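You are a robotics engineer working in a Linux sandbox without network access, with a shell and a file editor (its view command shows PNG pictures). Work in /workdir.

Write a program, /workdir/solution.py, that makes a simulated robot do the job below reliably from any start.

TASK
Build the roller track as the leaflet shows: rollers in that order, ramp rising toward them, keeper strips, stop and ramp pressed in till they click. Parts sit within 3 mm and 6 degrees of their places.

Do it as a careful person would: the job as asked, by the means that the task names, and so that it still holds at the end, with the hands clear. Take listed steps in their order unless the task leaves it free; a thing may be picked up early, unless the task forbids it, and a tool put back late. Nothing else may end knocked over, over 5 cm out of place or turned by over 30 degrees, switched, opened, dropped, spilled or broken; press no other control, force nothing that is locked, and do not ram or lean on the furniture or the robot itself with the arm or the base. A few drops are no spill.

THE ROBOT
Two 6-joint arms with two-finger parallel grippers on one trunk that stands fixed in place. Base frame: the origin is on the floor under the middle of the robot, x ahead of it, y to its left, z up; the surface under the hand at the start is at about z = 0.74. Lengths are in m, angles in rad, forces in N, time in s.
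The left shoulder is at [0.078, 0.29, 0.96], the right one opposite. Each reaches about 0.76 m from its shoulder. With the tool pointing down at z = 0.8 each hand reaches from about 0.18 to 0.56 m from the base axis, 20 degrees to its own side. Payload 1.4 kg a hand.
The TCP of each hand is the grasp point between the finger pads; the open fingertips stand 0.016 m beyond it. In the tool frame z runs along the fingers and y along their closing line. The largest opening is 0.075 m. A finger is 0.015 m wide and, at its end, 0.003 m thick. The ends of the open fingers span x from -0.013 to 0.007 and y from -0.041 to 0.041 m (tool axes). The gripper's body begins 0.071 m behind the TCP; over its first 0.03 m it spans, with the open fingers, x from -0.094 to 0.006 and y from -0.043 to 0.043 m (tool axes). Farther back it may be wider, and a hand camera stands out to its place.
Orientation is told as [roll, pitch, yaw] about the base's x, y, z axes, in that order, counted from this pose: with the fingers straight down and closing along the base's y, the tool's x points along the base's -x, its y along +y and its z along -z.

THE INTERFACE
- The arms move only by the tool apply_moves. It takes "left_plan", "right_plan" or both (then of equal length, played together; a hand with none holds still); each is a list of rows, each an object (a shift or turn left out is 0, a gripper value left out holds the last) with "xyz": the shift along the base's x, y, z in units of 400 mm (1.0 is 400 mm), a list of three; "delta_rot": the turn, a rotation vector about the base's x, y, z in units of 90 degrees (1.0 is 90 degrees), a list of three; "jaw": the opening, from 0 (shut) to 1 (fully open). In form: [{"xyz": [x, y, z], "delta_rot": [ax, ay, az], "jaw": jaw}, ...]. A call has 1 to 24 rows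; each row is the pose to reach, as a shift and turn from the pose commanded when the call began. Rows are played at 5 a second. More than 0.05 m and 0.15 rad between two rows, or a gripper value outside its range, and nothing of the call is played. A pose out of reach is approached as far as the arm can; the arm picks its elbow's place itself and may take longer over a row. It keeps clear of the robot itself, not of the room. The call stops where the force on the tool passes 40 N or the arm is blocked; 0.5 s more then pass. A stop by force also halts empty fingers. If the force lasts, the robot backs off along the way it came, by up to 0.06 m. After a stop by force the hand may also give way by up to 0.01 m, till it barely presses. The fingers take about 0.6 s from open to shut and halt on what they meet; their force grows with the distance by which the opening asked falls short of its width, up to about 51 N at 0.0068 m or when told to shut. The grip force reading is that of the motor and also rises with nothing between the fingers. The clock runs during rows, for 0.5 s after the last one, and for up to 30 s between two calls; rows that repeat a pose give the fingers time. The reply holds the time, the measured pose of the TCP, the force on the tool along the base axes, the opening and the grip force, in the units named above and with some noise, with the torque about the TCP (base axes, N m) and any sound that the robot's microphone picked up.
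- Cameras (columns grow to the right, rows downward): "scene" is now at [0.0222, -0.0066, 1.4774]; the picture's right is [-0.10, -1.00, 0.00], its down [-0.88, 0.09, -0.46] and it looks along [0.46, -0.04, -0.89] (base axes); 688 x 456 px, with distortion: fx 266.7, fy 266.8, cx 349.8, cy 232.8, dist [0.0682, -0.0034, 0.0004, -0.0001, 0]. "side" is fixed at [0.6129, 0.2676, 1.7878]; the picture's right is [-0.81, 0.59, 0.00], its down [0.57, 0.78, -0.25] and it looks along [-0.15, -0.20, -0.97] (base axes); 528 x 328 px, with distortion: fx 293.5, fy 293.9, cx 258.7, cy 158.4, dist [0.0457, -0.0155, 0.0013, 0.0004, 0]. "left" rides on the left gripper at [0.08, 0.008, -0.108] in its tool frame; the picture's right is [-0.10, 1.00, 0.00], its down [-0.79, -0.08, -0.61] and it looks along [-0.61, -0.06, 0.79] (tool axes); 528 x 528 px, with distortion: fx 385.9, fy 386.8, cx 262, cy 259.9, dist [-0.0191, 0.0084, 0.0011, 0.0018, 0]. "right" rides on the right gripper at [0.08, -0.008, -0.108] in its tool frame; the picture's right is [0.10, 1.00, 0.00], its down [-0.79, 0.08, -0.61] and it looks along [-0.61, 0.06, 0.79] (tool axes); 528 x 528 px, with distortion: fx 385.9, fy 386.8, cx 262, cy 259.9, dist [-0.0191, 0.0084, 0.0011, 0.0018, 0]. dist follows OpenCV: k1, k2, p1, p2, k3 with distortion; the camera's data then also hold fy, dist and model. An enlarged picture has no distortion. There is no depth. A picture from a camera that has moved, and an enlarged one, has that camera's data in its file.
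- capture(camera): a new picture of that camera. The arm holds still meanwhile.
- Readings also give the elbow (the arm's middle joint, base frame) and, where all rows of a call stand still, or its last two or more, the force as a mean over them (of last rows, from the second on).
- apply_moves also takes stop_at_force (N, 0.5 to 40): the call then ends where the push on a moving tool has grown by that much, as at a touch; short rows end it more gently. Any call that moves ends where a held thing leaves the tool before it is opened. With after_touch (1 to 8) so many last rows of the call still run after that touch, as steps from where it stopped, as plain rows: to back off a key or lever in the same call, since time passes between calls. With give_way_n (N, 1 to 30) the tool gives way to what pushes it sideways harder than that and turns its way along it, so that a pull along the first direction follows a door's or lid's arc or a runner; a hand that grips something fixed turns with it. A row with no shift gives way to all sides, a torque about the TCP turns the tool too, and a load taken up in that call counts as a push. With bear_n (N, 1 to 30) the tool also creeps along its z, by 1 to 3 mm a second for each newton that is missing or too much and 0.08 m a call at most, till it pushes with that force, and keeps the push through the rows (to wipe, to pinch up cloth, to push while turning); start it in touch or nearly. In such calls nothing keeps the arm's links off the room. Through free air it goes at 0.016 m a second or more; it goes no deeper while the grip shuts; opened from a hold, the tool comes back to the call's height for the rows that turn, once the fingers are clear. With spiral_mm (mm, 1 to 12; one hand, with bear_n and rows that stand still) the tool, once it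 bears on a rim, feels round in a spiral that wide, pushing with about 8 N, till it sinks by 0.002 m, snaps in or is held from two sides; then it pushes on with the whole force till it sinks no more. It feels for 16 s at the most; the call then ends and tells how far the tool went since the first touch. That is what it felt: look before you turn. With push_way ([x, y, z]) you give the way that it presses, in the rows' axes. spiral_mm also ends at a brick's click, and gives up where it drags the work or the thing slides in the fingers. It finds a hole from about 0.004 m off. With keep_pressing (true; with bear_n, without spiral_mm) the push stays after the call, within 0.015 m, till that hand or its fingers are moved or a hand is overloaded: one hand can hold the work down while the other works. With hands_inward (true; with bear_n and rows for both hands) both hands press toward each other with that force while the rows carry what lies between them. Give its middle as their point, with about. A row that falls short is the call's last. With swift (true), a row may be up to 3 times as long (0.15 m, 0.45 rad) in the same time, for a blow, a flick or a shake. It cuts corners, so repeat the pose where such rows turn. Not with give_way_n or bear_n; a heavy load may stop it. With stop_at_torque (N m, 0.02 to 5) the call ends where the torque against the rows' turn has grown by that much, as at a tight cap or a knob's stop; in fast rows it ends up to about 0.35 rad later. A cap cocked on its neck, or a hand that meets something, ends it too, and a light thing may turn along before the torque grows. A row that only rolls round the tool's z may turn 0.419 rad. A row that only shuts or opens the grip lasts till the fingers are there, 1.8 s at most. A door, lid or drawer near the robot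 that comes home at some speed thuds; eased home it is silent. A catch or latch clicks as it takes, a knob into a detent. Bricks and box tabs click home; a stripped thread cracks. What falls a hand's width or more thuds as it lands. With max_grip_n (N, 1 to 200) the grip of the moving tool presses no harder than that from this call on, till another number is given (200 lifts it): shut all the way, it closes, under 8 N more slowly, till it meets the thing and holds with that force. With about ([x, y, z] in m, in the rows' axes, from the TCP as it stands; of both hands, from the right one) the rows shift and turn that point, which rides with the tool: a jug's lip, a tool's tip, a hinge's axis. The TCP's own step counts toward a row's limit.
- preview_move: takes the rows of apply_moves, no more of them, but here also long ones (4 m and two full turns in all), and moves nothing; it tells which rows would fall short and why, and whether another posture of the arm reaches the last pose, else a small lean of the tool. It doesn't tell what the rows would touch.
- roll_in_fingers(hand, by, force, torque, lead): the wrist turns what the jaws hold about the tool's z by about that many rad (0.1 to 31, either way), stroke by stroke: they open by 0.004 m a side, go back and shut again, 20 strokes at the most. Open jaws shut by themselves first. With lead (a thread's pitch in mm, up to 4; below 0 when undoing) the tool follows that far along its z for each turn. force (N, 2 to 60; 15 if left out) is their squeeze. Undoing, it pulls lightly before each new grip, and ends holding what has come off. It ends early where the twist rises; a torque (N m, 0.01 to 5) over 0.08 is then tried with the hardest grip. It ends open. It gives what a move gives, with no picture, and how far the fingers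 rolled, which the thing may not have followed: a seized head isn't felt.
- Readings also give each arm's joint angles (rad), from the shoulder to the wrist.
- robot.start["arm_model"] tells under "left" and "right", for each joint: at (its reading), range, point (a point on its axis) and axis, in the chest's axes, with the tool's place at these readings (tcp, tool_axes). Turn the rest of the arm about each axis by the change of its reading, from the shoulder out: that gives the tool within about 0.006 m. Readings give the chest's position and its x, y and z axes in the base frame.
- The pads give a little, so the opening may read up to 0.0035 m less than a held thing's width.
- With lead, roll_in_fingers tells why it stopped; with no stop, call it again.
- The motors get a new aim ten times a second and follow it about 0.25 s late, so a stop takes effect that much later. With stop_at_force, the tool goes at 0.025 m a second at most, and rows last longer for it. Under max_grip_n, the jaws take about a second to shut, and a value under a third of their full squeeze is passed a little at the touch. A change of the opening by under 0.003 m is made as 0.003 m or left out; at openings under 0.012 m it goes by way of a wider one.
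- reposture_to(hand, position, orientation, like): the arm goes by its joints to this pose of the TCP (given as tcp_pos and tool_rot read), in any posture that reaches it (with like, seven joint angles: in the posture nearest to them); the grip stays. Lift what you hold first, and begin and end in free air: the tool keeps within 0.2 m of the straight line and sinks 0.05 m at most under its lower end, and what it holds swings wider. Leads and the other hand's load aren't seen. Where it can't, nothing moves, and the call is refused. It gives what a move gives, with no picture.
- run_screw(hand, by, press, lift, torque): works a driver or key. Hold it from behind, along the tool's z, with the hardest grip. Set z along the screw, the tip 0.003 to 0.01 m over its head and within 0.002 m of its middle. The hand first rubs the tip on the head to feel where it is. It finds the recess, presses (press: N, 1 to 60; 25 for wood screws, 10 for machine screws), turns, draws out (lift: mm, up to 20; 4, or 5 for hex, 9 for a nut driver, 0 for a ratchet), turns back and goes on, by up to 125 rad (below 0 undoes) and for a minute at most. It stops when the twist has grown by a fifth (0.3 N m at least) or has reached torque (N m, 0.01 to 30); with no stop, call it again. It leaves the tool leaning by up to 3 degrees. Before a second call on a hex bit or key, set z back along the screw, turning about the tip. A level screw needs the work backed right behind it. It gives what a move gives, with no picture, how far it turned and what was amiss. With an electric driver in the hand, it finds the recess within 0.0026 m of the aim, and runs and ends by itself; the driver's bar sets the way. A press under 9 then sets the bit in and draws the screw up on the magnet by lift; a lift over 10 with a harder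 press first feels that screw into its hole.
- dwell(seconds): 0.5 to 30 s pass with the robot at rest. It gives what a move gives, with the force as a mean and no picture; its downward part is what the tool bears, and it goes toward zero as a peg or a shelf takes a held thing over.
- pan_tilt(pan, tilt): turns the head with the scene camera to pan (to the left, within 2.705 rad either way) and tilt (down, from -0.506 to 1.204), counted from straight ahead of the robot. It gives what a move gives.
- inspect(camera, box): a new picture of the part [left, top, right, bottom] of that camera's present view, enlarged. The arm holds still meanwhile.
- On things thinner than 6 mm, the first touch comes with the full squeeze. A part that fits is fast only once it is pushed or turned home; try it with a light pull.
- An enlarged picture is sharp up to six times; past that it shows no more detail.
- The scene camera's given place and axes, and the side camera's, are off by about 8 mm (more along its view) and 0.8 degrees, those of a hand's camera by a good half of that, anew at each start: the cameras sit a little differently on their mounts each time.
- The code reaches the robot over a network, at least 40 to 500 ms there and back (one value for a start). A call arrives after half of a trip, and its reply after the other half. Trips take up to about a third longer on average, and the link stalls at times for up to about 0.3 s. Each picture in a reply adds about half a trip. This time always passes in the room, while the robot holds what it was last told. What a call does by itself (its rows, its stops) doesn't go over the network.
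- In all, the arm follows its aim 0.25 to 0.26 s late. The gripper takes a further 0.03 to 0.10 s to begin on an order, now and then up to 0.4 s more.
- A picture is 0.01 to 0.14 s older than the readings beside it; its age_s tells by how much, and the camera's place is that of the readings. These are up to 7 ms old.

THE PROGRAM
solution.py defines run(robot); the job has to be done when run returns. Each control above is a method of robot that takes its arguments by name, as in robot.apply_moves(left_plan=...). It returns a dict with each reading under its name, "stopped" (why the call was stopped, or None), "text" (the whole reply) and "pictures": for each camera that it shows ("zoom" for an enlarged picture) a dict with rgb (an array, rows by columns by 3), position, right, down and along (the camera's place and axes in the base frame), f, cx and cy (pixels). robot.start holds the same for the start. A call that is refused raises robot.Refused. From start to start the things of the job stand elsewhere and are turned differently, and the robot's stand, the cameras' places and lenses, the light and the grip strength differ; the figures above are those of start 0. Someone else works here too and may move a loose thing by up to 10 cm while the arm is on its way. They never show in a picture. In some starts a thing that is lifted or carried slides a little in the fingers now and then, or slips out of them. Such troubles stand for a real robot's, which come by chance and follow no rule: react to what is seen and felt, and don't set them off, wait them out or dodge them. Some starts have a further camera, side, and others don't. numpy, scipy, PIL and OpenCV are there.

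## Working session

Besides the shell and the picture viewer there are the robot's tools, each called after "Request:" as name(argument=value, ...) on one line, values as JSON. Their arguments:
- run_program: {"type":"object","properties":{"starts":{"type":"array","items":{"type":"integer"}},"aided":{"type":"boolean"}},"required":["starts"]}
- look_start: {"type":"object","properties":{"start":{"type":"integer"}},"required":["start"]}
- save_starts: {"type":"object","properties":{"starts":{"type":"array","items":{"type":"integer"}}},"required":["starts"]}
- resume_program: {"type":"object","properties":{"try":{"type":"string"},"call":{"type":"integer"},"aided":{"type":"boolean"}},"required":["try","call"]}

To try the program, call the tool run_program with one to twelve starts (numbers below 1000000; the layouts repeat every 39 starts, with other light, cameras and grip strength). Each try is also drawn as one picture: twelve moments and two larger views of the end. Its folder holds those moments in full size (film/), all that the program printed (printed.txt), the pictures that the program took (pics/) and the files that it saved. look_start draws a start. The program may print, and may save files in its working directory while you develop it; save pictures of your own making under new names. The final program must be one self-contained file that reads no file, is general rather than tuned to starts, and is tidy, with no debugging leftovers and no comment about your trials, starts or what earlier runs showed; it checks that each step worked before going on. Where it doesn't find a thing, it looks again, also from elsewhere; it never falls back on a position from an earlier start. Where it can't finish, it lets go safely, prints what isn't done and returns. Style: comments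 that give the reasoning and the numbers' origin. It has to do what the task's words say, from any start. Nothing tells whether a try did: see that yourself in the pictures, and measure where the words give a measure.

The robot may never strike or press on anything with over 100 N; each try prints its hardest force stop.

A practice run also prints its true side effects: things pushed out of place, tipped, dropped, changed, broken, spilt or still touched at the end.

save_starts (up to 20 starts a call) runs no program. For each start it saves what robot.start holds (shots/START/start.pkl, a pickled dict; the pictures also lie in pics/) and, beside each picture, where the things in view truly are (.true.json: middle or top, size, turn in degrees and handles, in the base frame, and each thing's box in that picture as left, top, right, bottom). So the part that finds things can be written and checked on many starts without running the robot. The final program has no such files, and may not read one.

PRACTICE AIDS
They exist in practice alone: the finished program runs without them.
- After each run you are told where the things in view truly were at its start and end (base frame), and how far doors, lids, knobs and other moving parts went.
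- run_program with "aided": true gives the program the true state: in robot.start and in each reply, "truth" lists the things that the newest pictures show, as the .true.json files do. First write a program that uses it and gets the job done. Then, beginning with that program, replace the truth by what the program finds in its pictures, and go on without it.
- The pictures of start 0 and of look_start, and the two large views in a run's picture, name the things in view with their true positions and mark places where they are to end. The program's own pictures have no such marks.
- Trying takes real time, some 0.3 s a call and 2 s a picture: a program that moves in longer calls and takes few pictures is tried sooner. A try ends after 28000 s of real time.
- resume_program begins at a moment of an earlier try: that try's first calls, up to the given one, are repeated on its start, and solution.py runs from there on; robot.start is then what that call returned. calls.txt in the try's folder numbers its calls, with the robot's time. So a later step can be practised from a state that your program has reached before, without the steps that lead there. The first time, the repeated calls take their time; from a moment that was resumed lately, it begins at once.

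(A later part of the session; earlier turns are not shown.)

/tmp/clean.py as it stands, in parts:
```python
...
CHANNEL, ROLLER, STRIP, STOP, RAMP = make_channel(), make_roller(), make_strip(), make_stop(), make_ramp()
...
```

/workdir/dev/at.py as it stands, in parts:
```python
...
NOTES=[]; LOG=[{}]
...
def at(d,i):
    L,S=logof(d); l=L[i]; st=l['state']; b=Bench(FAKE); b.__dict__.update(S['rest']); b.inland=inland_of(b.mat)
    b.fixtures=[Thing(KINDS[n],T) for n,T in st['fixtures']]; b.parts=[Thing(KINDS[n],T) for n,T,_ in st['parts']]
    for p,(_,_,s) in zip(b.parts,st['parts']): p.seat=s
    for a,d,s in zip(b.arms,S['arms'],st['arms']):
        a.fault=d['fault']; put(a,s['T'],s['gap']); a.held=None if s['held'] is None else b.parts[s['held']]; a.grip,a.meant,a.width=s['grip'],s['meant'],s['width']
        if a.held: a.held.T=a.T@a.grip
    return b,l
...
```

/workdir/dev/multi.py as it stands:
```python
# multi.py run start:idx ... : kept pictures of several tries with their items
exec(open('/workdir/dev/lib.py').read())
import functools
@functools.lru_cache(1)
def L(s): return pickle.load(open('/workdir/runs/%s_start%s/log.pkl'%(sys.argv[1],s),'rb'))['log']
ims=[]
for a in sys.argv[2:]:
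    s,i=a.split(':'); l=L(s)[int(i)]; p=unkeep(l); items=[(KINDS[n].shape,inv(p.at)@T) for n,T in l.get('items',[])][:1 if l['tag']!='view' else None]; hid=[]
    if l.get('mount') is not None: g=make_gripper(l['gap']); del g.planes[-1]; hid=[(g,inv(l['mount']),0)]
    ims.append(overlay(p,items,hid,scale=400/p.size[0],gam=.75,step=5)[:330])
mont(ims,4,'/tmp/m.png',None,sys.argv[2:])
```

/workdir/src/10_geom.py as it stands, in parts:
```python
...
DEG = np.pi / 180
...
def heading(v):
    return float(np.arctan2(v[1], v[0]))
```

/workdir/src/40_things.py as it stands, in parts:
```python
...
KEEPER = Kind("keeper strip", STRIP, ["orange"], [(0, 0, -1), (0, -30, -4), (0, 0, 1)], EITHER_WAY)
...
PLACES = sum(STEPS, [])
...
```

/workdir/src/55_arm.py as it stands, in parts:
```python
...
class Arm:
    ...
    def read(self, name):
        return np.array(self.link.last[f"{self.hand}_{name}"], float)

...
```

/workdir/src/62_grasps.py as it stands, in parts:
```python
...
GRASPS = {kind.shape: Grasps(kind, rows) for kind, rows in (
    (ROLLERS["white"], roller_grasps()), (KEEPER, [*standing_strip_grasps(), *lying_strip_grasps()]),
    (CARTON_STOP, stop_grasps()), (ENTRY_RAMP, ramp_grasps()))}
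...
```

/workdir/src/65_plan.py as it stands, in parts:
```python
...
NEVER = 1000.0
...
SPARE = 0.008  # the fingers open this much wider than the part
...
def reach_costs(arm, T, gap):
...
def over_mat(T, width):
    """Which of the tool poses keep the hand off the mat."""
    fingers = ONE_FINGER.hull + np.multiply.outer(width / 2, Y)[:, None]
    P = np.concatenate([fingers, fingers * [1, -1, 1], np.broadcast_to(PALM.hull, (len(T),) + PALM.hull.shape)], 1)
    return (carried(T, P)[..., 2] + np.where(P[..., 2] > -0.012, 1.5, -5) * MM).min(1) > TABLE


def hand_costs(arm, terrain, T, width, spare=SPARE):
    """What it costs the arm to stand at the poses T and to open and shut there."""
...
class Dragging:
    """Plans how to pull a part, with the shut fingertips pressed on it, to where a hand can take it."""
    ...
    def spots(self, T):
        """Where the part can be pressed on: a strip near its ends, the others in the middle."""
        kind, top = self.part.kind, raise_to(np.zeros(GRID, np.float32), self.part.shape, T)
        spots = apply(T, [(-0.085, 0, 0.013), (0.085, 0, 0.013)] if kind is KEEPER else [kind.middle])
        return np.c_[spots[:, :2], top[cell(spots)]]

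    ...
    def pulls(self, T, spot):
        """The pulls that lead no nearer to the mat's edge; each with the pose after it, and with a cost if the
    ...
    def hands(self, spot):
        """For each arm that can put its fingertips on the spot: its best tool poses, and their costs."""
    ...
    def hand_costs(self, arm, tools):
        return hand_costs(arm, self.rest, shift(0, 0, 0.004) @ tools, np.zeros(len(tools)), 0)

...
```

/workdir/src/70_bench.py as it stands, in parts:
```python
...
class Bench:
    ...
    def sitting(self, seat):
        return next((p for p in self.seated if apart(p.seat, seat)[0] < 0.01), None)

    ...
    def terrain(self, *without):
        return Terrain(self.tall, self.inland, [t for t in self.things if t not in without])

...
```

```bash
cd /workdir; cat src/70_bench.py src/75_sight.py
```

```text
# ---------------------------------------------------------------- the bench as the robot knows it

# In the order of the search: strips may lie on other things, and the dark ramp is what is left over.
PARTS = sorted((kind for kind, _ in PLACES), key=lambda kind: kind is not KEEPER)


def tool_turn(yaw, out=0.0, lean=0.0):
    """Tool orientation by its yaw, its tilt away from the camera's side and its lean, in degrees."""
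    return rot_z(yaw * DEG) @ rot_y(-out * DEG) @ rot_x(lean * DEG) @ DOWN


def without_fingers(pic, tool):
    """Blanks the wedge of a hand's picture that the shut fingers hide, and the gripper's body below it."""
    corners = np.array([(10, 0, 35), (10, 32, -50), (10, -32, -50)]) * MM
    wedge = np.round(pic.pixels(apply(tool, corners))).astype(np.int32)
    pic.rgb = cv2.fillConvexPoly(pic.rgb.copy(), wedge, (0, 0, 0))
    pic.rgb[wedge[1:, 1].min():] = 0
    return pic


class Bench:
    def __init__(self, robot):
        self.link = Link(robot)
        self.arms = [Arm(self.link, hand) for hand in HANDS]
        self.tall, self.inland = np.zeros(GRID, np.float32), np.c_[VIEW_X, VIEW_Y]
        self.fixtures, self.parts = [], []
        self.eye = self.area = self.mat = None  # the scene camera's pose; the free mat in its view and on the grid

    @property
    def things(self):
        """All that lies on the bench."""
        return self.fixtures + [p for p in self.parts if all(p is not arm.held for arm in self.arms)]

    @property
    def channel(self):
        return self.fixtures[0]

    @property
    def seated(self):
        return [p for p in self.parts if p.seat is not None]

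    @property
    def assembly(self):
        """The channel's shape with the parts that sit in it; they hide most of its own edges."""
        return compound([Thing(TRACK, np.eye(4))] + [Thing(p.kind, p.seat) for p in self.seated])

    def sitting(self, seat):
        return next((p for p in self.seated if apart(p.seat, seat)[0] < 0.01), None)

    def astray(self, part):
        """Whether a part has fallen on the channel."""
        P = np.abs(apply(inv(self.channel.T) @ part.T, part.kind.skin))
        cradled = part.kind.round and any(map(part.lies_at, cradles([self.channel])))
        return part.seat is None and not cradled and ((P[:, 0] < 0.24) & (P[:, 1] < 0.022)).any()

    def missing(self, parts):
        kinds = list(PARTS)
        for part in parts:
            kinds.remove(part.kind)
        return kinds

    def move_channel(self, T):
        self.channel.T = T
        for part in self.seated:
            part.T = T @ part.seat

    def other(self, arm):
        return self.arms[1 - self.arms.index(arm)]

    def terrain(self, *without):
        return Terrain(self.tall, self.inland, [t for t in self.things if t not in without])

    def terrain_with(self, arm):
        """The terrain for the other hand, when this one holds a part in the middle."""
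        hand = Thing(TRACK, arm.T)
        hand.shape = make_gripper(arm.gap)
        return Terrain(self.tall, self.inland, self.things + [hand, arm.held])

    def resting_places(self, part, terrain):
        """Where a part can be set down on its way: a roller in a free notch, others on free mat."""
        others = [t for t in self.things if t is not part]
        if part.kind.round:
            return [T @ twin for T in cradles([self.channel]) for twin in SPINS
                    if all(norm(t.middle - T[:3, 3]) > 0.03 for t in others if t.kind.round)]
        if part.kind is KEEPER:
            return []
        free = (terrain.maps[..., 0] < TABLE) & self.mat
        room = cv2.distanceTransform(free.astype(np.uint8), cv2.DIST_L2, 3)
        rows, cols = np.indices(GRID)
        places = []
        for x, y in ((0.33, 0.45), (0.33, 0.2), (0.3, 0), (0.33, -0.2), (0.33, -0.45)):
            r, c = cell(np.array([x, y]))
            merit = np.minimum(room, 70) - 0.25 * np.hypot(rows - r, cols - c)
            r, c = np.unravel_index(merit.argmax(), GRID)
            if room[r, c] > 40:
                places += [pose(rot_z(yaw), [VIEW_X[1] - r * MM, VIEW_Y[1] - c * MM, TABLE]) @ rest
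                           for yaw in np.arange(0, 360, 45) * DEG for rest in part.kind.rests[:2]]
        return places

    def park(self, arm):
        """Out of the scene camera's view and of the other arm's way; with a load, over the mat's corner."""
        side = SIDE[arm.hand]
        goal = pose(tool_turn(45 * side), [0.2, 0.52 * side, 1.0])
        if arm.held:
            goal = pose(tool_turn(45 * side, 25), [*np.clip([0.3, 0.55 * side], *self.inland), 0.95])
        if apart(arm.T, goal)[0] > 0.03:
            arm.travel(goal, self.terrain(), 0.03)
        if arm.adrift and not arm.held:
            with suppress(Trouble):  # the next approach finds the aim too, only less well
                arm.regain_aim()

    def overview(self):
        """The bench from above: the scene camera's whole view, and seven enlarged parts of it."""
        for arm in self.arms:
            self.park(arm)
        whole = self.link.picture("scene")
        pictures = [whole]
        half = 0.31 * whole.f[0] * np.array([1, whole.size[1] / whole.size[0]])
        for x, y in [(0.29, y) for y in (0.47, 0.16, -0.16, -0.47)] + [(0.63, y) for y in (0.38, 0, -0.38)]:
            u = np.clip(whole.pixels(np.array([x, y, TABLE])), half + 1, whole.size - half - 1)
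            pictures.append(self.link.enlarged("scene", np.r_[u - half, u + half]))
        return top_view(pictures)

    def survey(self):
        """The first look. The head stays as it is afterward, so that all overviews agree."""
        for tilt in (1.0, 0.88, 1.12):
            self.link.call("pan_tilt", pan=0.0, tilt=tilt)
            view = self.overview()
            self.area, cards = bench_area(view)
            self.fixtures = find_fixtures(view, self.area)
            note("survey", np.round([t.score for t in self.fixtures], 2))
            if len(self.fixtures) == 5:
                break
        if not self.fixtures or self.channel.kind is not TRACK:
            raise Trouble("the channel isn't to be seen")
        self.eye, self.mat = view.at, on_grid(view, self.area) > 0
        self.inland = inland_of(self.mat)
        self.parts = find_parts(view, self.area, PARTS, self.fixtures)
        note(" parts", [(p.kind.name[:3], round(float(p.score), 2)) for p in self.parts])
        keep("view", view, items=[(t.kind.name, t.T) for t in self.things])
        self.tall = tall_things(view, self.area, cards, self.things)

    def has_left(self, part, view):
        """Whether a seated part is seen to be gone. It may be hidden, and under a strip a roller can't get out."""
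        if any(p.fast and (p is part or p.kind is KEEPER and abs(p.seat[0, 3] - part.seat[0, 3]) < 0.1)
               for p in self.seated):
            return False
        hiders = hiders_in(view, [p for p in self.parts if p in self.things and p.seat is None], 15 * MM)
        in_view = painted(view, part.kind, inv(view.at) @ part.T, hiders)[1] > 0.6
        return in_view and find_as_before(view, part, self.things) < 0.15

    def review(self, search=True):
        """Finds channel and parts anew, and checks the seated ones. Tells whether the channel had moved."""
        view = self.overview()
        view.at = self.eye
        cards = bench_area(view)[1]
        T = find_channel_again(view, self.area, self.assembly, self.channel.T, self.fixtures[1:])
        if T is None:
            raise Trouble("the channel isn't to be seen")
        shifted = apart(T, self.channel.T)[0] > 0.003 or apart(T, self.channel.T)[1] > 0.8 * DEG
        if shifted:
            self.move_channel(T)
        sure = self.seated + [arm.held for arm in self.arms if arm.held]
        loose = [p for p in self.parts if p not in sure]
        self.parts = sure + find_parts(view, self.area, self.missing(sure), self.fixtures + self.seated, loose)
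        gone = [part for part in self.seated if self.has_left(part, view)]
        self.parts = [part for part in self.parts if part not in gone]
        self.parts += find_parts(view, self.area, [part.kind for part in gone], self.things)
        note(" review", [(p.kind.name[:3] + "*" * (p.seat is not None) + "+" * (p not in loose + sure), round(float(p.score), 2)) for p in self.parts])
        keep("view", view, items=[(t.kind.name, t.T) for t in self.things])
        self.tall = tall_things(view, self.area, cards, self.things)
        if search and self.missing(self.parts):
            self.search()
            self.tall = tall_things(view, self.area, cards, self.things)
        return shifted

    def search(self):
        """Looks for the missing parts from near by, with the hands' cameras."""
        for arm in self.arms:
            for (x, out), y in product(((0.24, 0), (0.4, 12), (0.58, 24)), (0.45, 0.15)):
                T = view_pose(arm, tool_turn(0, out), np.array([x, y * SIDE[arm.hand], TABLE]), 0.36, (262, 110))
                if arm.held or not self.missing(self.parts) or arm.leeway(T) < 0.08:
                    continue
                arm.travel(T, self.terrain(), 0.03, jaw=0.0)
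                view = top_view([without_fingers(arm.look(), arm.T)])
                area = self.area & cv2.erode(view.rgb.any(2).astype(np.uint8), disc(9))
                found = find_parts(view, area, self.missing(self.parts), self.things)
                note(" search", arm.hand, x, y, [(p.kind.name[:3], round(float(p.score), 2)) for p in found])
                keep("search", view, items=[(t.kind.name, t.T) for t in found])
                self.parts += [p for p in found if p.score > 0.35]
            self.park(arm)

    def sight_poses(self, arm, terrain):
        """Views of the fixtures, with the wrist in all the ways that the work will need. Where one is out of
        reach, the nearest other point of a fixture takes its place."""
        side, hand = SIDE[arm.hand], hand_points(FULL_GAP)[::3]
        ends = [apply(self.channel.T, [x, 0, 0.02]) for x in (-0.15, 0.15)]
        end, middle = max(ends, key=lambda p: p[1] * side), self.channel.middle
        rack, holder = [max((t.middle for t in self.fixtures if t.kind is kind), key=lambda p: p[1] * side, default=end)
                        for kind in (ROLLER_RACK, STRIP_HOLDER)]
        points = [apply(t.T, t.kind.middle + k * t.shape.hull.max(0) * X)
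                  for t in self.fixtures for k in (0, -0.4, 0.4, -0.8, 0.8)]
        for wanted, yaw, out, lean, distance in (
                (end, -20, 0, 0, 0.36), (end, 0, 20, 0, 0.27), (end, 40, 0, -15, 0.28), (rack, 80, 0, 0, 0.27),
                (rack, 0, -10, 15, 0.28), (end, -50, -15, 0, 0.29), (end, -90, 0, 0, 0.25), (holder, -90, 0, 25, 0.26),
                (middle, -80, 25, 10, 0.26), (middle, -40, 10, -20, 0.27), (middle, -10, 30, 0, 0.25),
                (end, 0, -10, 0, 0.25)):
            for point in [wanted] + sorted(points, key=lambda p: norm(p - wanted)):
                T = view_pose(arm, tool_turn(yaw * side, out, lean * side), point, distance)
                T = moved(T, UP * max(0.0, terrain.shortfall(apply(T, hand)) + 0.055))
                if arm.leeway(T) > 0.1:
                    yield T
                    break

    def calibrate(self):
        """Tells whether both hands saw enough."""
        calibration = Calibration(self.arms, self.fixtures)
        terrain, seen = self.terrain(), []
        for arm in self.arms:
            for gap in (0.02, FULL_GAP):
                arm.fingers(gap)
                calibration.see_fingers(arm)
            seen.append(0)
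            for T in self.sight_poses(arm, terrain):
                with suppress(Trouble):  # one view less does no harm
                    arm.travel(T, terrain, 0.055)
                    arm.settle(T, tries=1)
                    seen[-1] += calibration.see_fixtures(arm, self.parts) > 0
            self.park(arm)
        return min(seen) >= 6


# ---------------------------------------------------------------- close looks with a hand's camera

PADS = 0.01 * UP  # in the tool's frame: where the pads mostly touch a part
HEAD = 0.035 * UP  # a strip rolls round this point of its head between the fingertips


def other_stances(part, within):
    """The other ways to lie that would cover the same patch of mat, to within that much."""
    kind, T = part.kind, part.T
    level = T[:3, np.argmin(np.abs(T[2, :3]))]
    frame = pose(rot_z(heading(level)), part.middle)
    P = apply(inv(frame) @ T, part.shape.hull)
    found = [T]
    for rest in kind.rests:
        for quarter in range(4):
            R = pose(rot_z(quarter * np.pi / 2)) @ rest
            S = frame @ shift(*(P.min(0) + P.max(0))[:2] / 2, P[:, 2].min()) @ R
            alike = np.abs(np.ptp(apply(R, part.shape.hull), axis=0) - np.ptp(P, axis=0))[:2].max() < within
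            if alike and all(apart(S, other @ twin)[1] > 30 * DEG for other in found for twin in kind.twins):
                found.append(S)
    return [] if kind.round else found[1:]


class Sight:
    """A picture of a hand's camera, and what can be measured in it."""

    def __init__(self, bench, arm):
        self.bench, self.arm, self.pic = bench, arm, arm.look()
        self.tool = arm.T
        other = bench.other(arm)
        self.hands = [own_hand(arm), (make_gripper(other.gap), inv(self.pic.at) @ other.T, 3 * MM)]

    def hiders(self, *without):
        things = self.bench.things + [self.arm.held] * (self.arm.held is not None)
        return self.hands + hiders_in(self.pic, [t for t in things if t not in without])

    def spill(self, part, T):
        """The share of the part's colour round it that it leaves unexplained; that betrays a fit on wrong edges."""
        paint = part.kind.paints[0]
        if paint in ("white", "black"):  # too much else has these
            return 0.0
        own, others = np.zeros((2, *self.pic.rgb.shape[:2]), np.uint8)
        for t in self.bench.things:
            if t is not part and paint in t.kind.paints:
                silhouette(self.pic, t.shape, t.T, others)
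        far = cv2.distanceTransform(1 - silhouette(self.pic, part.shape, T, own), cv2.DIST_L2, 3)
        far = far[self.pic.paint(paint) & (cv2.dilate(others, disc(13)) == 0) & (far < 25)]
        return (far > 3.5).sum() / max(len(far), 1)  # px; blur spreads colour that far

    def fit(self, part, T, spread):
        """The part's pose near T, and how well that explains the picture."""
        pic, hiders, best = self.pic, self.hiders(part), (T, -1.0)
        for xi in search(pic, part.shape, inv(pic.at) @ T, spread, hiders, 4):
            fit = refine(pic, part.shape, inv(pic.at) @ T, spread, xi, hiders)
            # From near by the edges tell more than the colour, which the hand's shadow changes.
            score = fit.share * (0.3 + 0.7 * painted(pic, part.kind, fit.T, hiders)[0]) - 0.002 * fit.strain
            score = score * min(1.0, fit.seen / 150) - self.spill(part, pic.at @ fit.T)
            best = max(best, (pic.at @ fit.T, score), key=lambda f: f[1])
        return best

    def near(self, part, T, shifts, turns):
        """A fit whose leeway is given in mm and degrees; for a strip along it, across it and upward."""
        axes = rot_z(heading(T[:3, 0])) if part.kind is KEEPER else np.eye(3)
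        return self.fit(part, T, play(part.kind, T, np.multiply(shifts, MM), np.multiply(turns, DEG), axes))

    def loose(self, part):
        """Sets a lying part's pose right; tells whether it was found."""
        # Each fit with the lead that it needs over the plainest one.
        fits = [(self.near(part, T, (3, 3, 0.9), (1.5, 1.5, 3)), 0.04 * (T is not part.T))
                for T in [part.T] + other_stances(part, 0.013)]
        if part.kind is KEEPER:  # slid along its length, it matches all but its ends
            fits.append((self.near(part, part.T, (25, 2, 0.9), (1.5, 0.7, 1.5)), 0.04))
        cradled = part.kind.round and any(map(part.lies_at, cradles(self.bench.fixtures)))
        if max(score for (_, score), _ in fits) < (0.45 if cradled else 0.7):  # a cradle shades and hides a roller
            fits.append((self.near(part, part.T, (7, 7, 6), (8, 8, 8)), 0.1))
        # The scene camera may have mistaken how it lies, above all where it is half hidden.
        others, eye = [t for t in self.bench.things if t is not part], self.bench.eye[:3, 3]
        if part.kind.round and not cradled:
            fits += [(self.near(part, grounded(part.kind, pose(R, part.middle), eye, others)[0], (4, 4, 3), 9), 0.1)
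                     for R in TUMBLES if max(score for (_, score), _ in fits) < 0.7]
        elif max(score for (_, score), _ in fits) < 0.55:
            for T in other_stances(part, 0.04):
                T = moved(T, part.middle - apply(T, part.kind.middle))
                fits.append((self.near(part, grounded(part.kind, T, eye, others)[0], (6, 6, 1.5), (3, 2, 3)), 0.1))
        (T, score), _ = max(fits, key=lambda f: f[0][1] - f[1])
        if part.kind is KEEPER and abs(T[2, 2]) < 0.5:  # its roll shows poorly, so the plain one is preferred
            roll = np.arcsin(KEEPER.rests[1][2, 2]) - np.arcsin(T[2, 2])
            flat = T @ pose(rot_x(-roll * np.sign(T[2, 1])), part.kind.middle) @ shift(*-part.kind.middle)
            fits.append((self.near(part, flat, (3, 3, 0.9), (0.3, 0.7, 1.5)), -0.08))
            (T, score), _ = max(fits, key=lambda f: f[0][1] - f[1])
        note(" loose", part.kind.name, np.round([f[0][1] for f in fits[:5]], 2), "%.2f" % score, mmdeg(T @ inv(part.T) @ pose(None, part.middle))[3:], np.round((apply(T, part.kind.middle) - part.middle) * 1e3, 1), "up %.1f" % (np.arcsin(T[2, 2]) / DEG))
        keep("loose", self.pic, self.arm, items=[(part.kind.name, T)])
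        found, part.seen_near = score > (0.33 if cradled else 0.4), score > 0.65
        if found:
            part.T = upright(T) if part.kind.round else T
        return found

    def sits(self, part, seat):
        """Whether a part lies in its seat, the right way round; it may still stand a little proud."""
        there = Thing(part.kind, self.bench.channel.T @ (shift(*seat[:3, 3]) if part.kind.round else seat))
        fits = [self.near(part, T, (1.2, 1.2, 1), (1, 1, 0.7)) for T in [there.T] + other_stances(there, 0.003)]
        note(" sits", part.kind.name, np.round([f[1] for f in fits], 2), mmdeg(inv(there.T) @ fits[0][0]))
        keep("sits", self.pic, self.arm, items=[(part.kind.name, fits[0][0])])
        least = 0.35 if part.kind.round else 0.45  # the walls and the hand shade a roller
        return there.lies_at(fits[0][0]) and fits[0][1] > max(least, max(score for _, score in fits) - 0.06)

    def offered(self, part):
        """The same for a part in the other hand. Its distance is better known from the arms than from the picture."""
        axes, giver = self.tool[:3, :3], self.bench.other(self.arm).T
        T, score = self.fit(part, part.T, play(part.kind, part.T, [0.002, 0.002, 0.0005], 1.5 * DEG, axes))
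        if score < 0.5:  # the giver's own camera tells poorly how it swings and rolls between the pads
            pivot = apply(giver, PADS)
            spread = np.c_[play(part.kind, part.T, [0.004, 0.004, 0.0015], 1.5 * DEG, axes),
                           play(part.kind, part.T, 0, 4 * DEG, giver[:3, :3], pivot)[:, 4],
                           play(part.kind, part.T, 0, 4 * DEG, part.T[:3, :3], pivot)[:, 3]]
            swung = self.fit(part, part.T, spread)
            if swung[1] > score + 0.1:
                T, score = swung
        note(" offered %.2f" % score, mmdeg(pose(self.tool[:3, :3].T) @ shift(*-part.middle) @ T @ inv(part.T) @ pose(self.tool[:3, :3], part.middle)))
        keep("offered", self.pic, self.arm, items=[(part.kind.name, T)])
        if score > 0.3:
            part.T = T
        return score > 0.3

    def in_fingers(self, grip, shifts, turns, roll):
        """A fit of the held part whose leeway is given in mm and degrees, in the tool's axes."""
        part, T, pivot = self.arm.held, self.tool @ grip, apply(self.tool, PADS)
        spread = play(part.kind, T, np.multiply(shifts, MM), np.multiply(turns, DEG), self.tool[:3, :3], pivot)
        return self.fit(part, T, np.c_[spread, play(part.kind, T, 0, roll * DEG, T[:3, :3], pivot)[:, 3]])

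    def held(self):
        """Measures how the part sits in the fingers. It can slide and swing between the pads; only a strip
        can also roll out of their plane."""
        arm, part = self.arm, self.arm.held
        slid = arm.grip @ inv(arm.meant)
        last = pose(rot_y(log_rot(slid[:3, :3])[1]), slid[:3, 3] * [1, 0, 1]) @ arm.meant
        tight, slipped = ((1.2, 0.15, 1), (0.2, 0.8, 0.2)), ((8, 0.2, 4), (0.3, 10, 0.3))
        # Each guess with its leeway, and the lead that it needs over the plainest one. A small part shows
        # its swing poorly, so the grip that was meant stands unless the picture is clearly against it.
        guesses, roll, poor = [(arm.meant, tight, 0), (last, tight, 0.05), (last, slipped, 0.13)], 0, 0.45
        if part.kind is KEEPER:
            grips, roll, poor = [last], 4 * (abs(last[1, 1]) < 0.7), 0.65  # it rolls if held by its edges
            if not roll and arm.gap > arm.width - 0.0005:  # flat, the pads would give 1 mm
                grips, roll = [last @ pose(rot_x(a * DEG), HEAD) @ shift(*-HEAD) for a in (-10, 10)], 3
            tight = (1.5, 0.15, 1), (0.2, 2, 0.2)
            guesses = [(grip, *rest) for rest in ((tight, 0), (slipped, 0.04)) for grip in grips]
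        fits = [(self.in_fingers(grip, *leeway, roll), lead) for grip, leeway, lead in guesses]
        if max(score for (_, score), _ in fits) < poor:
            fits.append((self.in_fingers(arm.grip, (4, 2, 4), (10, 8, 8), roll), guesses[-1][2] + 0.04))
        (T, score), _ = max(fits, key=lambda f: f[0][1] - f[1])
        T = T if score > 0.33 else None
        note(" held", "%.2f" % score, "gap %.1f" % (arm.gap * 1e3), T is not None and mmdeg(shift(*-PADS) @ inv(self.tool) @ T @ inv(arm.grip) @ shift(*PADS)))
        keep("held", self.pic, self.arm, items=[(part.kind.name, T if T is not None else self.tool @ arm.grip)])
        if T is not None:
            arm.grip = inv(self.tool) @ T
        part.T = self.tool @ arm.grip
        return T is not None

    def channel(self, seat):
        """Where a seat in the channel lies as this arm sees it, or None; the channel's pose follows."""
        channel = self.bench.channel
        T, shape, hiders = channel.T, self.bench.assembly, self.hiders(channel, *self.bench.seated)
        fits = []
        # Its long edges fit even when it has been pushed along them, so a wider search gets its say too.
        for shifts, yaw, lead in (((2, 2, 1), 0.5, 0.0), ((13, 4, 1), 1.2, 0.06)):
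            turns = np.array([0.3, 0.3, yaw]) * DEG
            spread = play(TRACK, T, np.multiply(shifts, MM), turns, T[:3, :3], (T @ seat)[:3, 3])
            fit = fit_shape(self.pic, shape, inv(self.pic.at) @ T, spread, hiders)
            fits.append((self.pic.at @ fit.T, fit.share - 0.002 * fit.strain - lead))
        T, score = max(fits, key=lambda f: f[1])
        note(" channel", "%.2f" % score, mmdeg(inv(channel.T @ shift(*seat[:3, 3])) @ T @ shift(*seat[:3, 3])))
        LOG[-1].setdefault("items", []).append(("channel", T))
        # The notches are all alike, so only a small shift can be told from here.
        if score < 0.44 or apart(T @ seat, channel.T @ seat)[0] > 0.012:
            return None
        R, p = rot_z(heading(T[:3, 0])), (T @ seat)[:3, 3]
        self.bench.move_channel(pose(R, [*(p - R @ seat[:3, 3])[:2], TABLE]))
        return T @ seat
```

```bash
cd /workdir; cat src/80_work.py
```

```text
# ---------------------------------------------------------------- taking, passing and putting parts

def clear_of(terrain, T, points):
    """The tool's pose straight above T in which these points of it are clear of everything."""
    return moved(T, UP * max(0.0, terrain.shortfall(apply(T, points))))


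class Handler:
    def __init__(self, bench):
        self.bench, self.arms = bench, bench.arms
        self.trying = None  # the arm at work, and the pose that it is to take

    def close_on(self, arm, part, grasps, i):
        arm.fingers(0.0)
        note(" gap %.1f of %.1f force %.0f" % (arm.gap * 1e3, grasps.width[i] * 1e3, arm.read("finger_force")))
        # The pads give by up to 3.5 mm.
        if not grasps.width[i] - 0.005 < arm.gap < grasps.span[i] + 0.003:
            raise Trouble(f"the fingers missed the {part.kind.name}")
        # The pads turn and centre the part; in their plane it stays where they found it.
        off = (inv(arm.T) @ part.T @ grasps.at[i])[:3, 3] * [1, 0, 1]
        arm.held, arm.width, part.seen_near = part, grasps.width[i], False
        arm.grip = arm.meant = shift(*off) @ inv(grasps.held[i])

    def check_hold(self, arm):
        sight = Sight(self.bench, arm)
        if arm.gap < arm.width - 0.005 or not sight.held():
            raise Trouble(f"the {arm.held.kind.name} slipped")
        return sight

    def find(self, sight, part):
        """Sets a lying part's pose right. Something may be in a low camera's way, so it also looks from higher up."""
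        if not sight.loose(part):
            sight.arm.settle(moved(sight.tool, 0.055 * UP), tries=1)
            if not Sight(self.bench, sight.arm).loose(part):
                raise Trouble(f"the {part.kind.name} is not where it was")

    def look_over(self, plan, trust):
        """Brings a hand over the part and finds its exact pose; gives that arm and the best grasp.
        With trust, a part that is found in its seat needs neither."""
        bench, part = self.bench, plan.part
        for _ in range(3):
            (_, arm, i), g = plan.first_step(), plan.grasps
            if arm is None and part.lies_at(bench.channel.T @ plan.seat):
                return None, None
            if arm is None:
                raise Trouble(f"no way to take the {part.kind.name}")
            T = part.T @ g.at[i]
            self.trying = arm, T
            note("pick", part.kind.name, arm.hand, "cost %.1f" % _, np.round(part.middle, 3), describe(g, i))
            bench.park(bench.other(arm))
            hover = moved(clear_of(bench.terrain(), T, hand_points(FULL_GAP)), 0.012 * UP)
            # Wide open fingers hide least of the part, but near the robot's body there is no room for them.
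            gap = FULL_GAP if arm.leeway(hover) > 0.1 else min(g.span[i] + SPARE, FULL_GAP)
            arm.travel(moved(hover, RUN_UP * UP), bench.terrain(), jaw=gap)
            arm.settle(hover, tries=1)
            sight = Sight(bench, arm)
            if trust and norm(apply(bench.channel.T @ plan.seat, part.kind.middle) - part.middle) < 0.02:
                if sight.channel(plan.seat) is not None and sight.sits(part, plan.seat):
                    return None, None
            self.find(sight, part)
            far, turn = apart(T, part.T @ g.at[i])
            if far < 0.007 and turn < 8 * DEG:
                return arm, i
            if turn > 25 * DEG and isinstance(plan, Detour):  # then there may be no need for one
                raise Trouble(f"the {part.kind.name} lies otherwise than it seemed")
        raise Trouble(f"the pictures of the {part.kind.name} disagree")

    def pick(self, arm, part, g, i):
        # Where there is room the fingers open wider, since one that comes down on a part's edge tips it.
        T, rest = part.T @ g.at[i], self.bench.terrain(part)
        gaps = np.minimum(g.span[i] + SPARE + np.arange(0, 0.013, 0.004), FULL_GAP)
        rooms = np.minimum(rest.room(apply(T, finger_points(gaps))).min(1), 4)  # four MARGINS are 3 mm
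        leeways = np.minimum(arm.leeway(np.array([T] * len(gaps)), gaps), 0.06)
        gap = gaps[np.logical_and.accumulate((rooms >= rooms[0]) & (leeways >= leeways[0]))].max()
        if g is GRASPS[ROLLER]:  # the fingertips must shut over the walls on which it rests
            T = moved(T, np.clip(rest.shortfall(apply(T, finger_points(g.width[i]))) - MM, 0, 0.003) * UP)
        start = clear_of(self.bench.terrain(), T, hand_points(gap))
        arm.fingers(gap)
        # A lying strip's edges are 4 and 5 mm high; only a touch gets the fingertips surely that low.
        lower = 0.008 * (part.kind is KEEPER and abs(part.T[2, 2]) < 0.5)
        aim = moved(T, -lower * UP)
        for _ in range(3):
            arm.settle(start)
            arm.glide(start, aim)
            if lower or (arm.T - T)[2, 3] > (-0.0015 if part.kind.round else -0.0022):
                break
            note(" deep", np.round((arm.T - T)[:3, 3] * 1e3, 1))
            aim = moved(aim, 0.8 * (T - arm.T)[:3, 3])  # a joint that turns back on the way may overshoot
        note(" down", np.round((arm.T - T)[:3, 3] * 1e3, 1), arm.read("ft_force"), "open %.0f" % (gap * 1e3))
        if (arm.T - T)[2, 3] > max(0.0055, lower):
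            raise Trouble(f"the fingers met something beside the {part.kind.name}")
        self.close_on(arm, part, g, i)
        arm.nudge(0.05 * UP, 6)
        self.check_hold(arm)

    def drag(self, plan):
        """Pulls a part that no hand can take, with the shut fingertips pressed on it."""
        bench, part, (arm, T, pull, end) = self.bench, plan.part, plan.way
        self.trying = arm, T
        note("drag", part.kind.name, arm.hand, np.round(T[:3, 3], 3), np.round(T[:3, 2], 2), np.round(pull, 3))
        bench.park(bench.other(arm))
        above = moved(clear_of(bench.terrain(), T, hand_points(0)), 0.005 * UP)
        arm.travel(moved(above, RUN_UP * UP), bench.terrain(), jaw=0.0)
        arm.settle(above, tries=2)
        was = part.T
        self.find(Sight(bench, arm), part)
        if apart(was, part.T)[1] > 25 * DEG:
            raise Trouble(f"the {part.kind.name} lies otherwise than it seemed")
        T = moved(T, apply(part.T @ inv(was), T[:3, 3]) - T[:3, 3])
        pressed = moved(T, -0.014 * UP)  # that presses with about 4 N
        arm.glide(above, pressed)
        # The hand trails its aim by 7 to 20 mm and may slip sideways as much, so the readings steer it in short stages.
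        start, aim, lead, stages = arm.T, pressed, 0.008 * unit(pull), int(norm(pull) / 0.013) + 1
        for stage in range(1, stages + 3):
            goal = pull * min(stage / stages, 1)
            aim, before = moved(pressed, goal + lead), aim
            arm.glide(before, aim, 0.004)
            miss = (goal - (arm.T - start)[:3, 3]) * [1, 1, 0]
            lead = np.clip(lead + 0.7 * miss, -0.025, 0.025)
            note("   pulled", np.round((arm.T - start)[:3, 3] * 1e3), arm.read("ft_force"), np.round(lead * 1e3))
            if stage >= stages and norm(miss) < 0.004:
                break
        arm.glide(aim, moved(T, pull + 0.04 * UP))
        part.T, part.trail, part.seen_near = end, part.trail + [was, end], False
        bench.review()

    def hand_over(self, giver, T, grasps, i):
        bench, part, taker = self.bench, giver.held, self.bench.other(giver)
        note("to", taker.hand, describe(grasps, i))
        bench.park(taker)
        self.trying = giver, T @ inv(giver.grip)
        giver.travel(T @ inv(giver.grip), bench.terrain())
        giver.settle(T @ inv(giver.grip), tries=1)
        self.check_hold(giver)
        at, gap = part.T @ grasps.at[i], min(grasps.width[i] + 3 * SPARE, FULL_GAP)
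        back = -at[:3, 2]
        self.trying = taker, at
        taker.retreat = back, gap
        taker.travel(moved(at, STAND_OFF * back), bench.terrain_with(giver), jaw=gap)
        taker.settle(moved(at, 0.04 * back), back=back, tries=1)
        self.check_hold(giver)
        if not Sight(bench, taker).offered(part):
            raise Trouble(f"the {part.kind.name} doesn't show to the other hand")
        at = part.T @ grasps.at[i]
        start = moved(at, 0.022 * back)
        taker.settle(start, back=back)
        taker.glide(start, at)
        note(" in", np.round((taker.T - at)[:3, 3] * 1e3, 1))
        self.close_on(taker, part, grasps, i)
        taker.retreat, giver.retreat = None, (-giver.T[:3, 2], min(giver.width + 2 * SPARE, FULL_GAP))
        self.withdraw(giver)
        self.check_hold(taker)
        return taker

    def withdraw(self, arm):
        """Takes a hand away from the other one. If the robot finds them too near, it cuts the calls short
        until a row leads far enough out."""
        (back, gap), arm.held, arm.retreat = arm.retreat, None, None
        arm.fingers(gap, may_stop=True)
        arm.nudge(0.038 * back, 1 if arm.adrift else 3, may_stop=True)
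        arm.nudge(0.062 * back, 2, may_stop=True)
        self.bench.park(arm)

    def line_up(self, arm, goal, seat):
        """Holds the part just above its goal and gives that goal as a picture shows it, with the part."""
        for _ in range(3):
            T = goal @ inv(arm.grip)
            self.trying = arm, T
            points = np.vstack([hand_points(arm.gap), apply(arm.grip, arm.held.kind.skin)])
            above = clear_of(self.bench.terrain(), T, points)
            if apart(arm.T, above)[0] > 0.05:
                arm.travel(moved(above, RUN_UP * UP), self.bench.terrain())
            arm.settle(above, tries=2)
            sight = self.check_hold(arm)
            if seat is not None:
                goal = sight.channel(seat)
                if goal is None:
                    raise Trouble("the channel is not where it was")
            far, turn = apart(T, goal @ inv(arm.grip))
            if far < 0.003 and turn < 2 * DEG:
                break
        return goal, (above - T)[2, 3]

    def let_go(self, arm, spare=SPARE):
        part = arm.held
        part.T = arm.T @ arm.grip
        arm.fingers(arm.width + spare)
        arm.held = None
        arm.nudge(0.04 * UP, 6)

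    def sink(self, arm, T, rim, deep, lift, rubs=()):
        """Lowers the part toward T in short stages, and tells whether it got deep enough. The fits leave 0.4 mm
        a side, and the hand lands that far off by chance; so a part that comes down on a rim is rubbed round on it."""
        level, rubs = rim - 0.006, list(rubs)
        arm.approach(moved(T, level * UP), run=lift + 0.012 - level)
        if norm((arm.T - T)[:2, 3]) > 0.0025:  # the approach went astray
            rubs, level = [], -1.0
        while True:
            high = (arm.T - T)[2, 3]
            note("   sink %.0f" % (level * 1e3), np.round((arm.T - T)[:3, 3] * 1e3, 1), arm.read("ft_force"))
            if high < 0.0025 or -0.01 < level <= 0 and high < deep:
                return True
            # Friction alone leaves the hand up to 4 mm short of its aim.
            if high - level < 0.007 and level > -0.005:
                level, was = max(level - 0.007, -0.005), level
                arm.glide(moved(T, was * UP), moved(T, level * UP), 0.004)
            elif rubs:
                level, radius = max(high - 0.007, -0.005), rubs.pop(0)
                turns = np.linspace(0, 1, 19)
                arm.trace([moved(T, rot_z(3 * np.pi * t) @ [radius * min(1, 6 * t, 6 - 6 * t), 0, level])
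                           for t in turns])
                note("   rub %.1f" % (radius * 1e3))
            else:
                arm.learn(moved(T, high * UP))
                arm.glide(moved(T, (high - 0.007) * UP), moved(T, lift * UP))
                return False

    def slot_in(self, arm, channel, seat, skew, roll):
        """A strip fits between its groove's end blocks more closely than a picture can place it. So it goes in
        slanting, inner end first: down along the wall's outside, then on against the middle block, then level.
        At first its upper end is swung out by `skew` degrees, so that it is the lower one that finds the wall.
        Its web is swung inward under its head by `roll` degrees.
        Gives 0 if it went in, 1 if it landed outside of the groove, and -1 if on the wall."""
        along, out = np.sign(seat[:2, 3])

        def at(back, beside, high, lean=2, *turns):
            # High up, each degree that the hand leans out would cost 4 mm of its reach.
            rolled = pose(rot_x(-out * (roll if high < 30 else min(roll, 0)) * DEG), HEAD) @ shift(*-HEAD)
            strip = channel @ slanted(seat, back, beside, high, lean, *turns) @ rolled @ pose(seat[:3, :3])
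            return strip @ inv(arm.grip)

        def off_by(T):
            return (arm.T - T)[:3, 3] @ channel[:3, :3] * [along, out, 1] / MM

        top, leaning, low = [at(*off, 5, skew) for off in WAY_IN]
        arm.settle(top, 0.002, apply(arm.grip, arm.held.shape.hull), tries=3, onward=leaning)
        arm.glide(top, leaning)
        note("   wall", np.round(off_by(leaning), 1), arm.read("ft_force"))
        if off_by(leaning)[2] > 5 or norm(off_by(leaning)) > 15:
            note("   low", np.round(off_by(low), 1), arm.read("ft_force"))
            arm.glide(arm.T, top)
            return -1
        arm.glide(leaning, low, 0.003)
        note("   low", np.round(off_by(low), 1), arm.read("ft_force"))
        if off_by(low)[2] > 6 or abs(off_by(low)[1]) > 7:  # on the lip, or outside of it
            arm.glide(arm.T, top)
            return 1
        for back in range(5, -16, -4):
            low, was = at(back, -1, 11), low
            arm.glide(was, low, 0.002)
            note("   slide", back, np.round(off_by(low), 1), arm.read("ft_force"))
            # The block shows as a lag, which friction alone can bring to 7 mm for a moment.
            if off_by(low)[0] > (4.5 if back < 0 else 9):
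                break
        else:  # no block, so no groove
            arm.glide(arm.T, top)
            return 1
        end = back + off_by(low)[0]
        down = at(end - 3, -1, -1, 0, 0)
        arm.glide(low, down, 0.003)
        note("   level", np.round(off_by(down), 1), arm.read("ft_force"))
        if off_by(down)[2] > 9:  # it rides on the lip, which is 11 mm high
            arm.glide(arm.T, top)
            return 1
        arm.glide(down, at(end, 0, 2, 0, 0))
        return 0

    def insert(self, arm, seat):
        part, fit = arm.held, FITS[arm.held.shape]
        aim, roll = moved(seat, fit.drop * UP), 0
        # The camera tells least how a long part points and rolls, and how far off a small one is. So these are varied.
        for skew, nearer in ((1, 0), (1.6, 1.7), (0.3, -1.7), (1, 3.2), (2.2, -3.2), (-1, 0)):
            goal, lift = self.line_up(arm, self.bench.channel.T @ aim, aim)
            if part.kind is KEEPER:
                missed = self.slot_in(arm, goal @ inv(aim), seat, skew, roll)
                roll = np.clip(roll + 4 * missed, -12, 12)
            else:
                T = goal @ inv(arm.grip)
                T = moved(T, nearer * MM * unit(np.cross(UP, T[:3, 1])))
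                missed = not self.sink(arm, T, fit.rim - fit.drop, fit.deep - fit.drop, lift, (0.0015, 0.003))
            if not missed:
                break
        else:
            raise Trouble(f"the {part.kind.name} doesn't go in")
        note("inserted", skew, nearer)
        self.let_go(arm, SPARE * 0.6)
        part.T = self.bench.channel.T @ (shift(*seat[:3, 3]) if part.kind.round else seat)
        arm.fingers(max(arm.gap, 0.04))
        sight = Sight(self.bench, arm)
        sight.channel(seat)
        if not sight.sits(part, seat):
            sight.loose(part)
            raise Trouble(f"the {part.kind.name} is not in its seat")

    def set_down(self, arm, goal):
        _, lift = self.line_up(arm, moved(goal, 0.012 * UP), None)
        self.sink(arm, goal @ inv(arm.grip), 0.006, 0.0, lift + 0.012)
        self.let_go(arm)

    def put_away(self, arm):
        """Sets what the hand holds on the mat, however it is held."""
        terrain = self.bench.terrain()
        points = np.vstack([hand_points(arm.gap)[::4], apply(arm.grip, arm.held.kind.skin[::5])])
        # The hand tilts as far as it must to lay a roller or a strip nearly flat.
        length = arm.grip[:3, :3] @ (Y * arm.held.kind.round + X * (arm.held.kind is KEEPER))
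        out = min((0, 20, -20, 40, -40), key=lambda out: max(abs(tool_turn(0, out)[2] @ length), 0.2))
        turns = [tool_turn(yaw, out) for yaw in range(0, 360, 45)]
        tools = np.array([pose(R, (x, y, TABLE - (points @ R[2]).min()))
                          for R in turns for x in np.arange(0.24, 0.58, 0.03) for y in np.arange(-0.6, 0.6, 0.03)])
        P = carried(tools, points)
        blocked = (terrain.room(P) < len(MARGINS)) | ~self.bench.mat[cell(P)] & (P[..., 2] < TABLE + 0.04)
        costs = reach_costs(arm, tools, arm.gap + SPARE) + blocked.sum(1) + 10 * np.abs(tools[:, 0, 3] - 0.35)
        middles = tools @ np.append(apply(arm.grip, arm.held.kind.middle), 1)
        costs += 30 * terrain.overhang(middles) + np.abs(tools[:, 1, 3])
        T = tools[costs.argmin()]
        note("put away", arm.held.kind.name, np.round(T[:3, 3], 3), "%.1f" % costs.min())
        arm.travel(moved(T, 0.04 * UP), terrain)
        arm.approach(moved(T, 0.015 * UP))
        arm.glide(moved(T, 0.015 * UP), T, 0.004, may_stop=True)
        self.let_go(arm)

    def press(self, part, along, limit):
        """Presses on a part, `along` off its middle, with the shut fingertips till it snaps or the force
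        reads the limit. Tells whether it snapped, and how far above its seat the first touch came."""
        bench, terrain, top = self.bench, self.bench.terrain(part), np.array([along, 0, FITS[part.shape].top])
        spot = apply(part.T, top)
        tools = [fingertips_on(arm, spot, (0, 8, 16, 24, -12, -24)) for arm in self.arms]
        costs = np.array([goal_costs(arm, terrain, T, np.zeros(len(T))) for arm, T in zip(self.arms, tools)])
        k, i = np.unravel_index(costs.argmin(), costs.shape)
        arm, T = self.trying = self.arms[k], tools[k][i]
        note("press", part.kind.name, arm.hand, "%.1f" % costs.min(), np.round(T[:3, 2], 2))
        bench.park(bench.other(arm))
        arm.travel(moved(T, (0.016 + RUN_UP) * UP), bench.terrain(), jaw=0.0)
        arm.settle(moved(T, 0.016 * UP), tries=1)
        seat = Sight(bench, arm).channel(part.seat)
        if seat is None:
            raise Trouble("the channel is not where it was")
        T = moved(T, apply(seat, top) - spot)
        above = moved(T, 0.016 * UP)
        arm.settle(above)
        snaps = bench.link.snaps
        arm.glide(above, moved(T, -0.007 * UP), 0.004)
        q, touch = arm.q, arm.T
        high = (touch - T)[2, 3]
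        note("   touch", np.round((touch - T)[:3, 3] * 1e3, 1), arm.read("ft_force"))
        # The strips lie near the channel's edge, so the push leans 6 degrees toward its middle, lest it tip.
        way = bench.channel.T[:3, :3] @ unit([0, -0.1 * np.sign(part.seat[1, 3]), -1])
        push, force = 4.0, 0.0
        while -0.005 < high < 0.008 and bench.link.snaps == snaps and force < limit and push < 50 and not arm.adrift:
            push, was = push + np.clip((limit + 1 - force) / 2, 1.5, 7), push
            arm.bear(q, np.outer(np.linspace(was, push, 3)[1:], way))
            force = norm(arm.read("ft_force"))
            note("   press %.0f" % push, np.round((arm.T - T)[:3, 3] * 1e3, 1), arm.read("ft_force"))
        # The arm eases off slowly: the channel is light, and a hand that springs back drags it along.
        if not arm.adrift:
            arm.bear(q, np.outer(np.linspace(push, 0, 6)[1:], way))
        arm.glide(touch, moved(above, 0.02 * UP))
        return bench.link.snaps > snaps, high

    def move(self, plan, trust):
        """Takes a part a stage toward its seat, and tells whether it is there."""
        bench, part = self.bench, plan.part
        arm = next((arm for arm in self.arms if arm.held is part), None)
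        if arm is None:
            arm, i = self.look_over(plan, trust)
            if arm is None:
                return True
            self.pick(arm, part, plan.grasps, i)
        for _ in range(4):
            what, T, i = plan.next_stop(arm)
            if what is None:
                break
            if what == "air":
                arm = self.hand_over(arm, T, plan.grasps, i)
                continue
            if what == "goal" or part.kind.round:
                self.insert(arm, moved(inv(bench.channel.T) @ T, -FITS[part.shape].drop * UP))
            else:
                self.set_down(arm, T)
            return what == "goal"
        self.put_away(arm)
        raise Trouble(f"no way on for the {part.kind.name}")

    def get_clear(self):
        """After a trouble: the hands go up and away, and keep only what they still surely hold."""
        if self.trying:
            self.trying[0].shunned.append(self.trying[1])
        for arm in sorted(self.arms, key=lambda arm: arm.retreat is None):
            if arm.held and arm.gap < arm.width - 0.005:
                arm.held = None
            if arm.retreat is not None:
                self.withdraw(arm)
            elif arm.T[2, 3] < TABLE + 0.1:
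                if not arm.held:
                    arm.fingers(arm.gap + SPARE, may_stop=True)
                arm.nudge(0.05 * UP, 6, may_stop=True)
```

```bash
cd /workdir; cat > /tmp/t1.py <<'E'
exec(open('/workdir/dev/at.py').read())
d='runs/055_start3028'
for idx in (91,92,95):
    b,l=at(d,idx)
    p=[p for p in b.parts if p.kind is KEEPER and p.seat is None][0]
    print(idx,np.round(p.middle,4),np.round(p.T[:3,:3],2).tolist())
print([(t.kind.name,np.round(t.T[:3,3],3),round(heading(t.T[:3,0])/DEG)) for t in b.fixtures])
print(l.keys())
print(l.get('truth'))
seat=[s for k,s in PLACES if k is KEEPER and not b.sitting(s)][0]
g=GRASPS[STRIP]
ter=b.terrain(p)
for a in b.arms:
    T=p.T@g.at
    r=reach_costs(a,T,g.span+SPARE); om=over_mat(T,g.span+SPARE)
    c=hand_costs(a,ter,T,g.span)
    print(a.hand,'reach',(r<NEVER).sum(),'overmat',om.sum(),'both',((r<NEVER)&om).sum(),'all',(c<NEVER).sum())
D=Dragging(b,p,seat); print(D.cost,len(D.usable)); print(NOTES)
for s in D.spots(p.T):
    print(np.round(s,3),[(a.hand,np.round(c.min(),1)) for a,t,c in D.hands(s)],len(list(D.pulls(p.T,s))))
E
python3 /tmp/t1.py; python3 dev/multi.py 055 3028:92
```

```text
91 [0.5657 0.0846 0.7595] [[-0.03, -1.0, 0.04], [-1.0, 0.03, 0.0], [-0.0, -0.04, -1.0]]
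92 [0.5657 0.0846 0.7595] [[-0.03, -1.0, 0.04], [-1.0, 0.03, 0.0], [-0.0, -0.04, -1.0]]
95 [0.5657 0.0846 0.7595] [[-0.03, -1.0, 0.04], [-1.0, 0.03, 0.0], [-0.0, -0.04, -1.0]]
[('channel', array([0.389, 0.027, 0.74 ]), -87), ('rack', array([0.413, 0.346, 0.74 ]), 1), ('rack', array([ 0.422, -0.325,  0.74 ]), 1), ('holder', array([0.526, 0.147, 0.74 ]), 1), ('holder', array([ 0.529, -0.123,  0.74 ]), 1)]
dict_keys(['tag', 'rgb', 'f', 'c', 'dist', 'at', 'gap', 'mount', 'state', 'hand', 'truth', 'items'])
[{'name': 'track channel', 'centre': [0.375, 0.018, 0.756], 'size': [0.48, 0.068, 0.032], 'yaw': -88.0, 'tilt': 0, 'foot_top_z': [0.74, 0.772]}, {'name': 'plain roller', 'centre': [0.368, 0.199, 0.765], 'size': [0.036, 0.048, 0.036], 'yaw': -88.0, 'tilt': 11, 'foot_top_z': [0.744, 0.786]}, {'name': 'brake roller', 'centre': [0.376, -0.008, 0.765], 'size': [0.036, 0.048, 0.036], 'yaw': 92.0, 'tilt': 11, 'foot_top_z': [0.744, 0.786]}, {'name': 'plain roller', 'centre': [0.374, 0.043, 0.765], 'size': [0.036, 0.048, 0.036], 'yaw': -88.0, 'tilt': 11, 'foot_top_z': [0.744, 0.786]}, {'name': 'plain roller', 'centre': [0.372, 0.095, 0.765], 'size': [0.036, 0.048, 0.036], 'yaw': -88.0, 'tilt': 11, 'foot_top_z': [0.744, 0.786]}, {'name': 'brake roller', 'centre': [0.37, 0.148, 0.765], 'size': [0.036, 0.048, 0.036], 'yaw': 92.0, 'tilt': 34, 'foot_top_z': [0.74, 0.79]}, {'name': 'plain roller', 'centre': [0.378, -0.06, 0.765], 'size': [0.036, 0.048, 0.036], 'yaw': 92.0, 'tilt': 11, 'foot_top_z': [0.744, 0.786]}, {'name': 'plain roller', 'centre': [0.38, -0.112, 0.765], 'size': [0.036, 0.048, 0.036], 'yaw': 92.0, 'tilt': 11, 'foot_top_z': [0.744, 0.786]}, {'name': 'entry roller', 'centre': [0.382, -0.164, 0.765], 'size': [0.036, 0.048, 0.036], 'yaw': -88.0, 'tilt': 11, 'foot_top_z': [0.744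, 0.786]}, {'name': 'keeper strip', 'centre': [0.407, -0.085, 0.762], 'size': [0.202, 0.013, 0.038], 'yaw': 92.0, 'tilt': 0, 'foot_top_z': [0.743, 0.781]}, {'name': 'keeper strip', 'centre': [0.4, 0.122, 0.762], 'size': [0.202, 0.013, 0.038], 'yaw': -88.0, 'tilt': 0, 'foot_top_z': [0.743, 0.781]}, {'name': 'keeper strip', 'centre': [0.344, 0.12, 0.762], 'size': [0.202, 0.013, 0.038], 'yaw': -88.0, 'tilt': 0, 'foot_top_z': [0.743, 0.781]}, {'name': 'keeper strip', 'centre': [0.556, 0.072, 0.755], 'size': [0.202, 0.013, 0.038], 'yaw': 87.0, 'tilt': 119, 'foot_top_z': [0.74, 0.769]}, {'name': 'carton stop', 'centre': [0.253, -0.225, 0.751], 'size': [0.023, 0.05, 0.07], 'yaw': 21.0, 'tilt': 92, 'foot_top_z': [0.739, 0.764]}, {'name': 'entry ramp', 'centre': [0.218, 0.134, 0.755], 'size': [0.029, 0.043, 0.041], 'yaw': -153.0, 'tilt': 90, 'foot_top_z': [0.74, 0.769]}]
left reach 139 overmat 0 both 0 all 0
right reach 260 overmat 0 both 0 all 0
1000.0 0
[]
[0.568 0.17  0.779] [('left', np.float64(0.1)), ('right', np.float64(0.5))] 42
[ 0.563 -0.     0.778] [('left', np.float64(0.1)), ('right', np.float64(0.1))] 60
```

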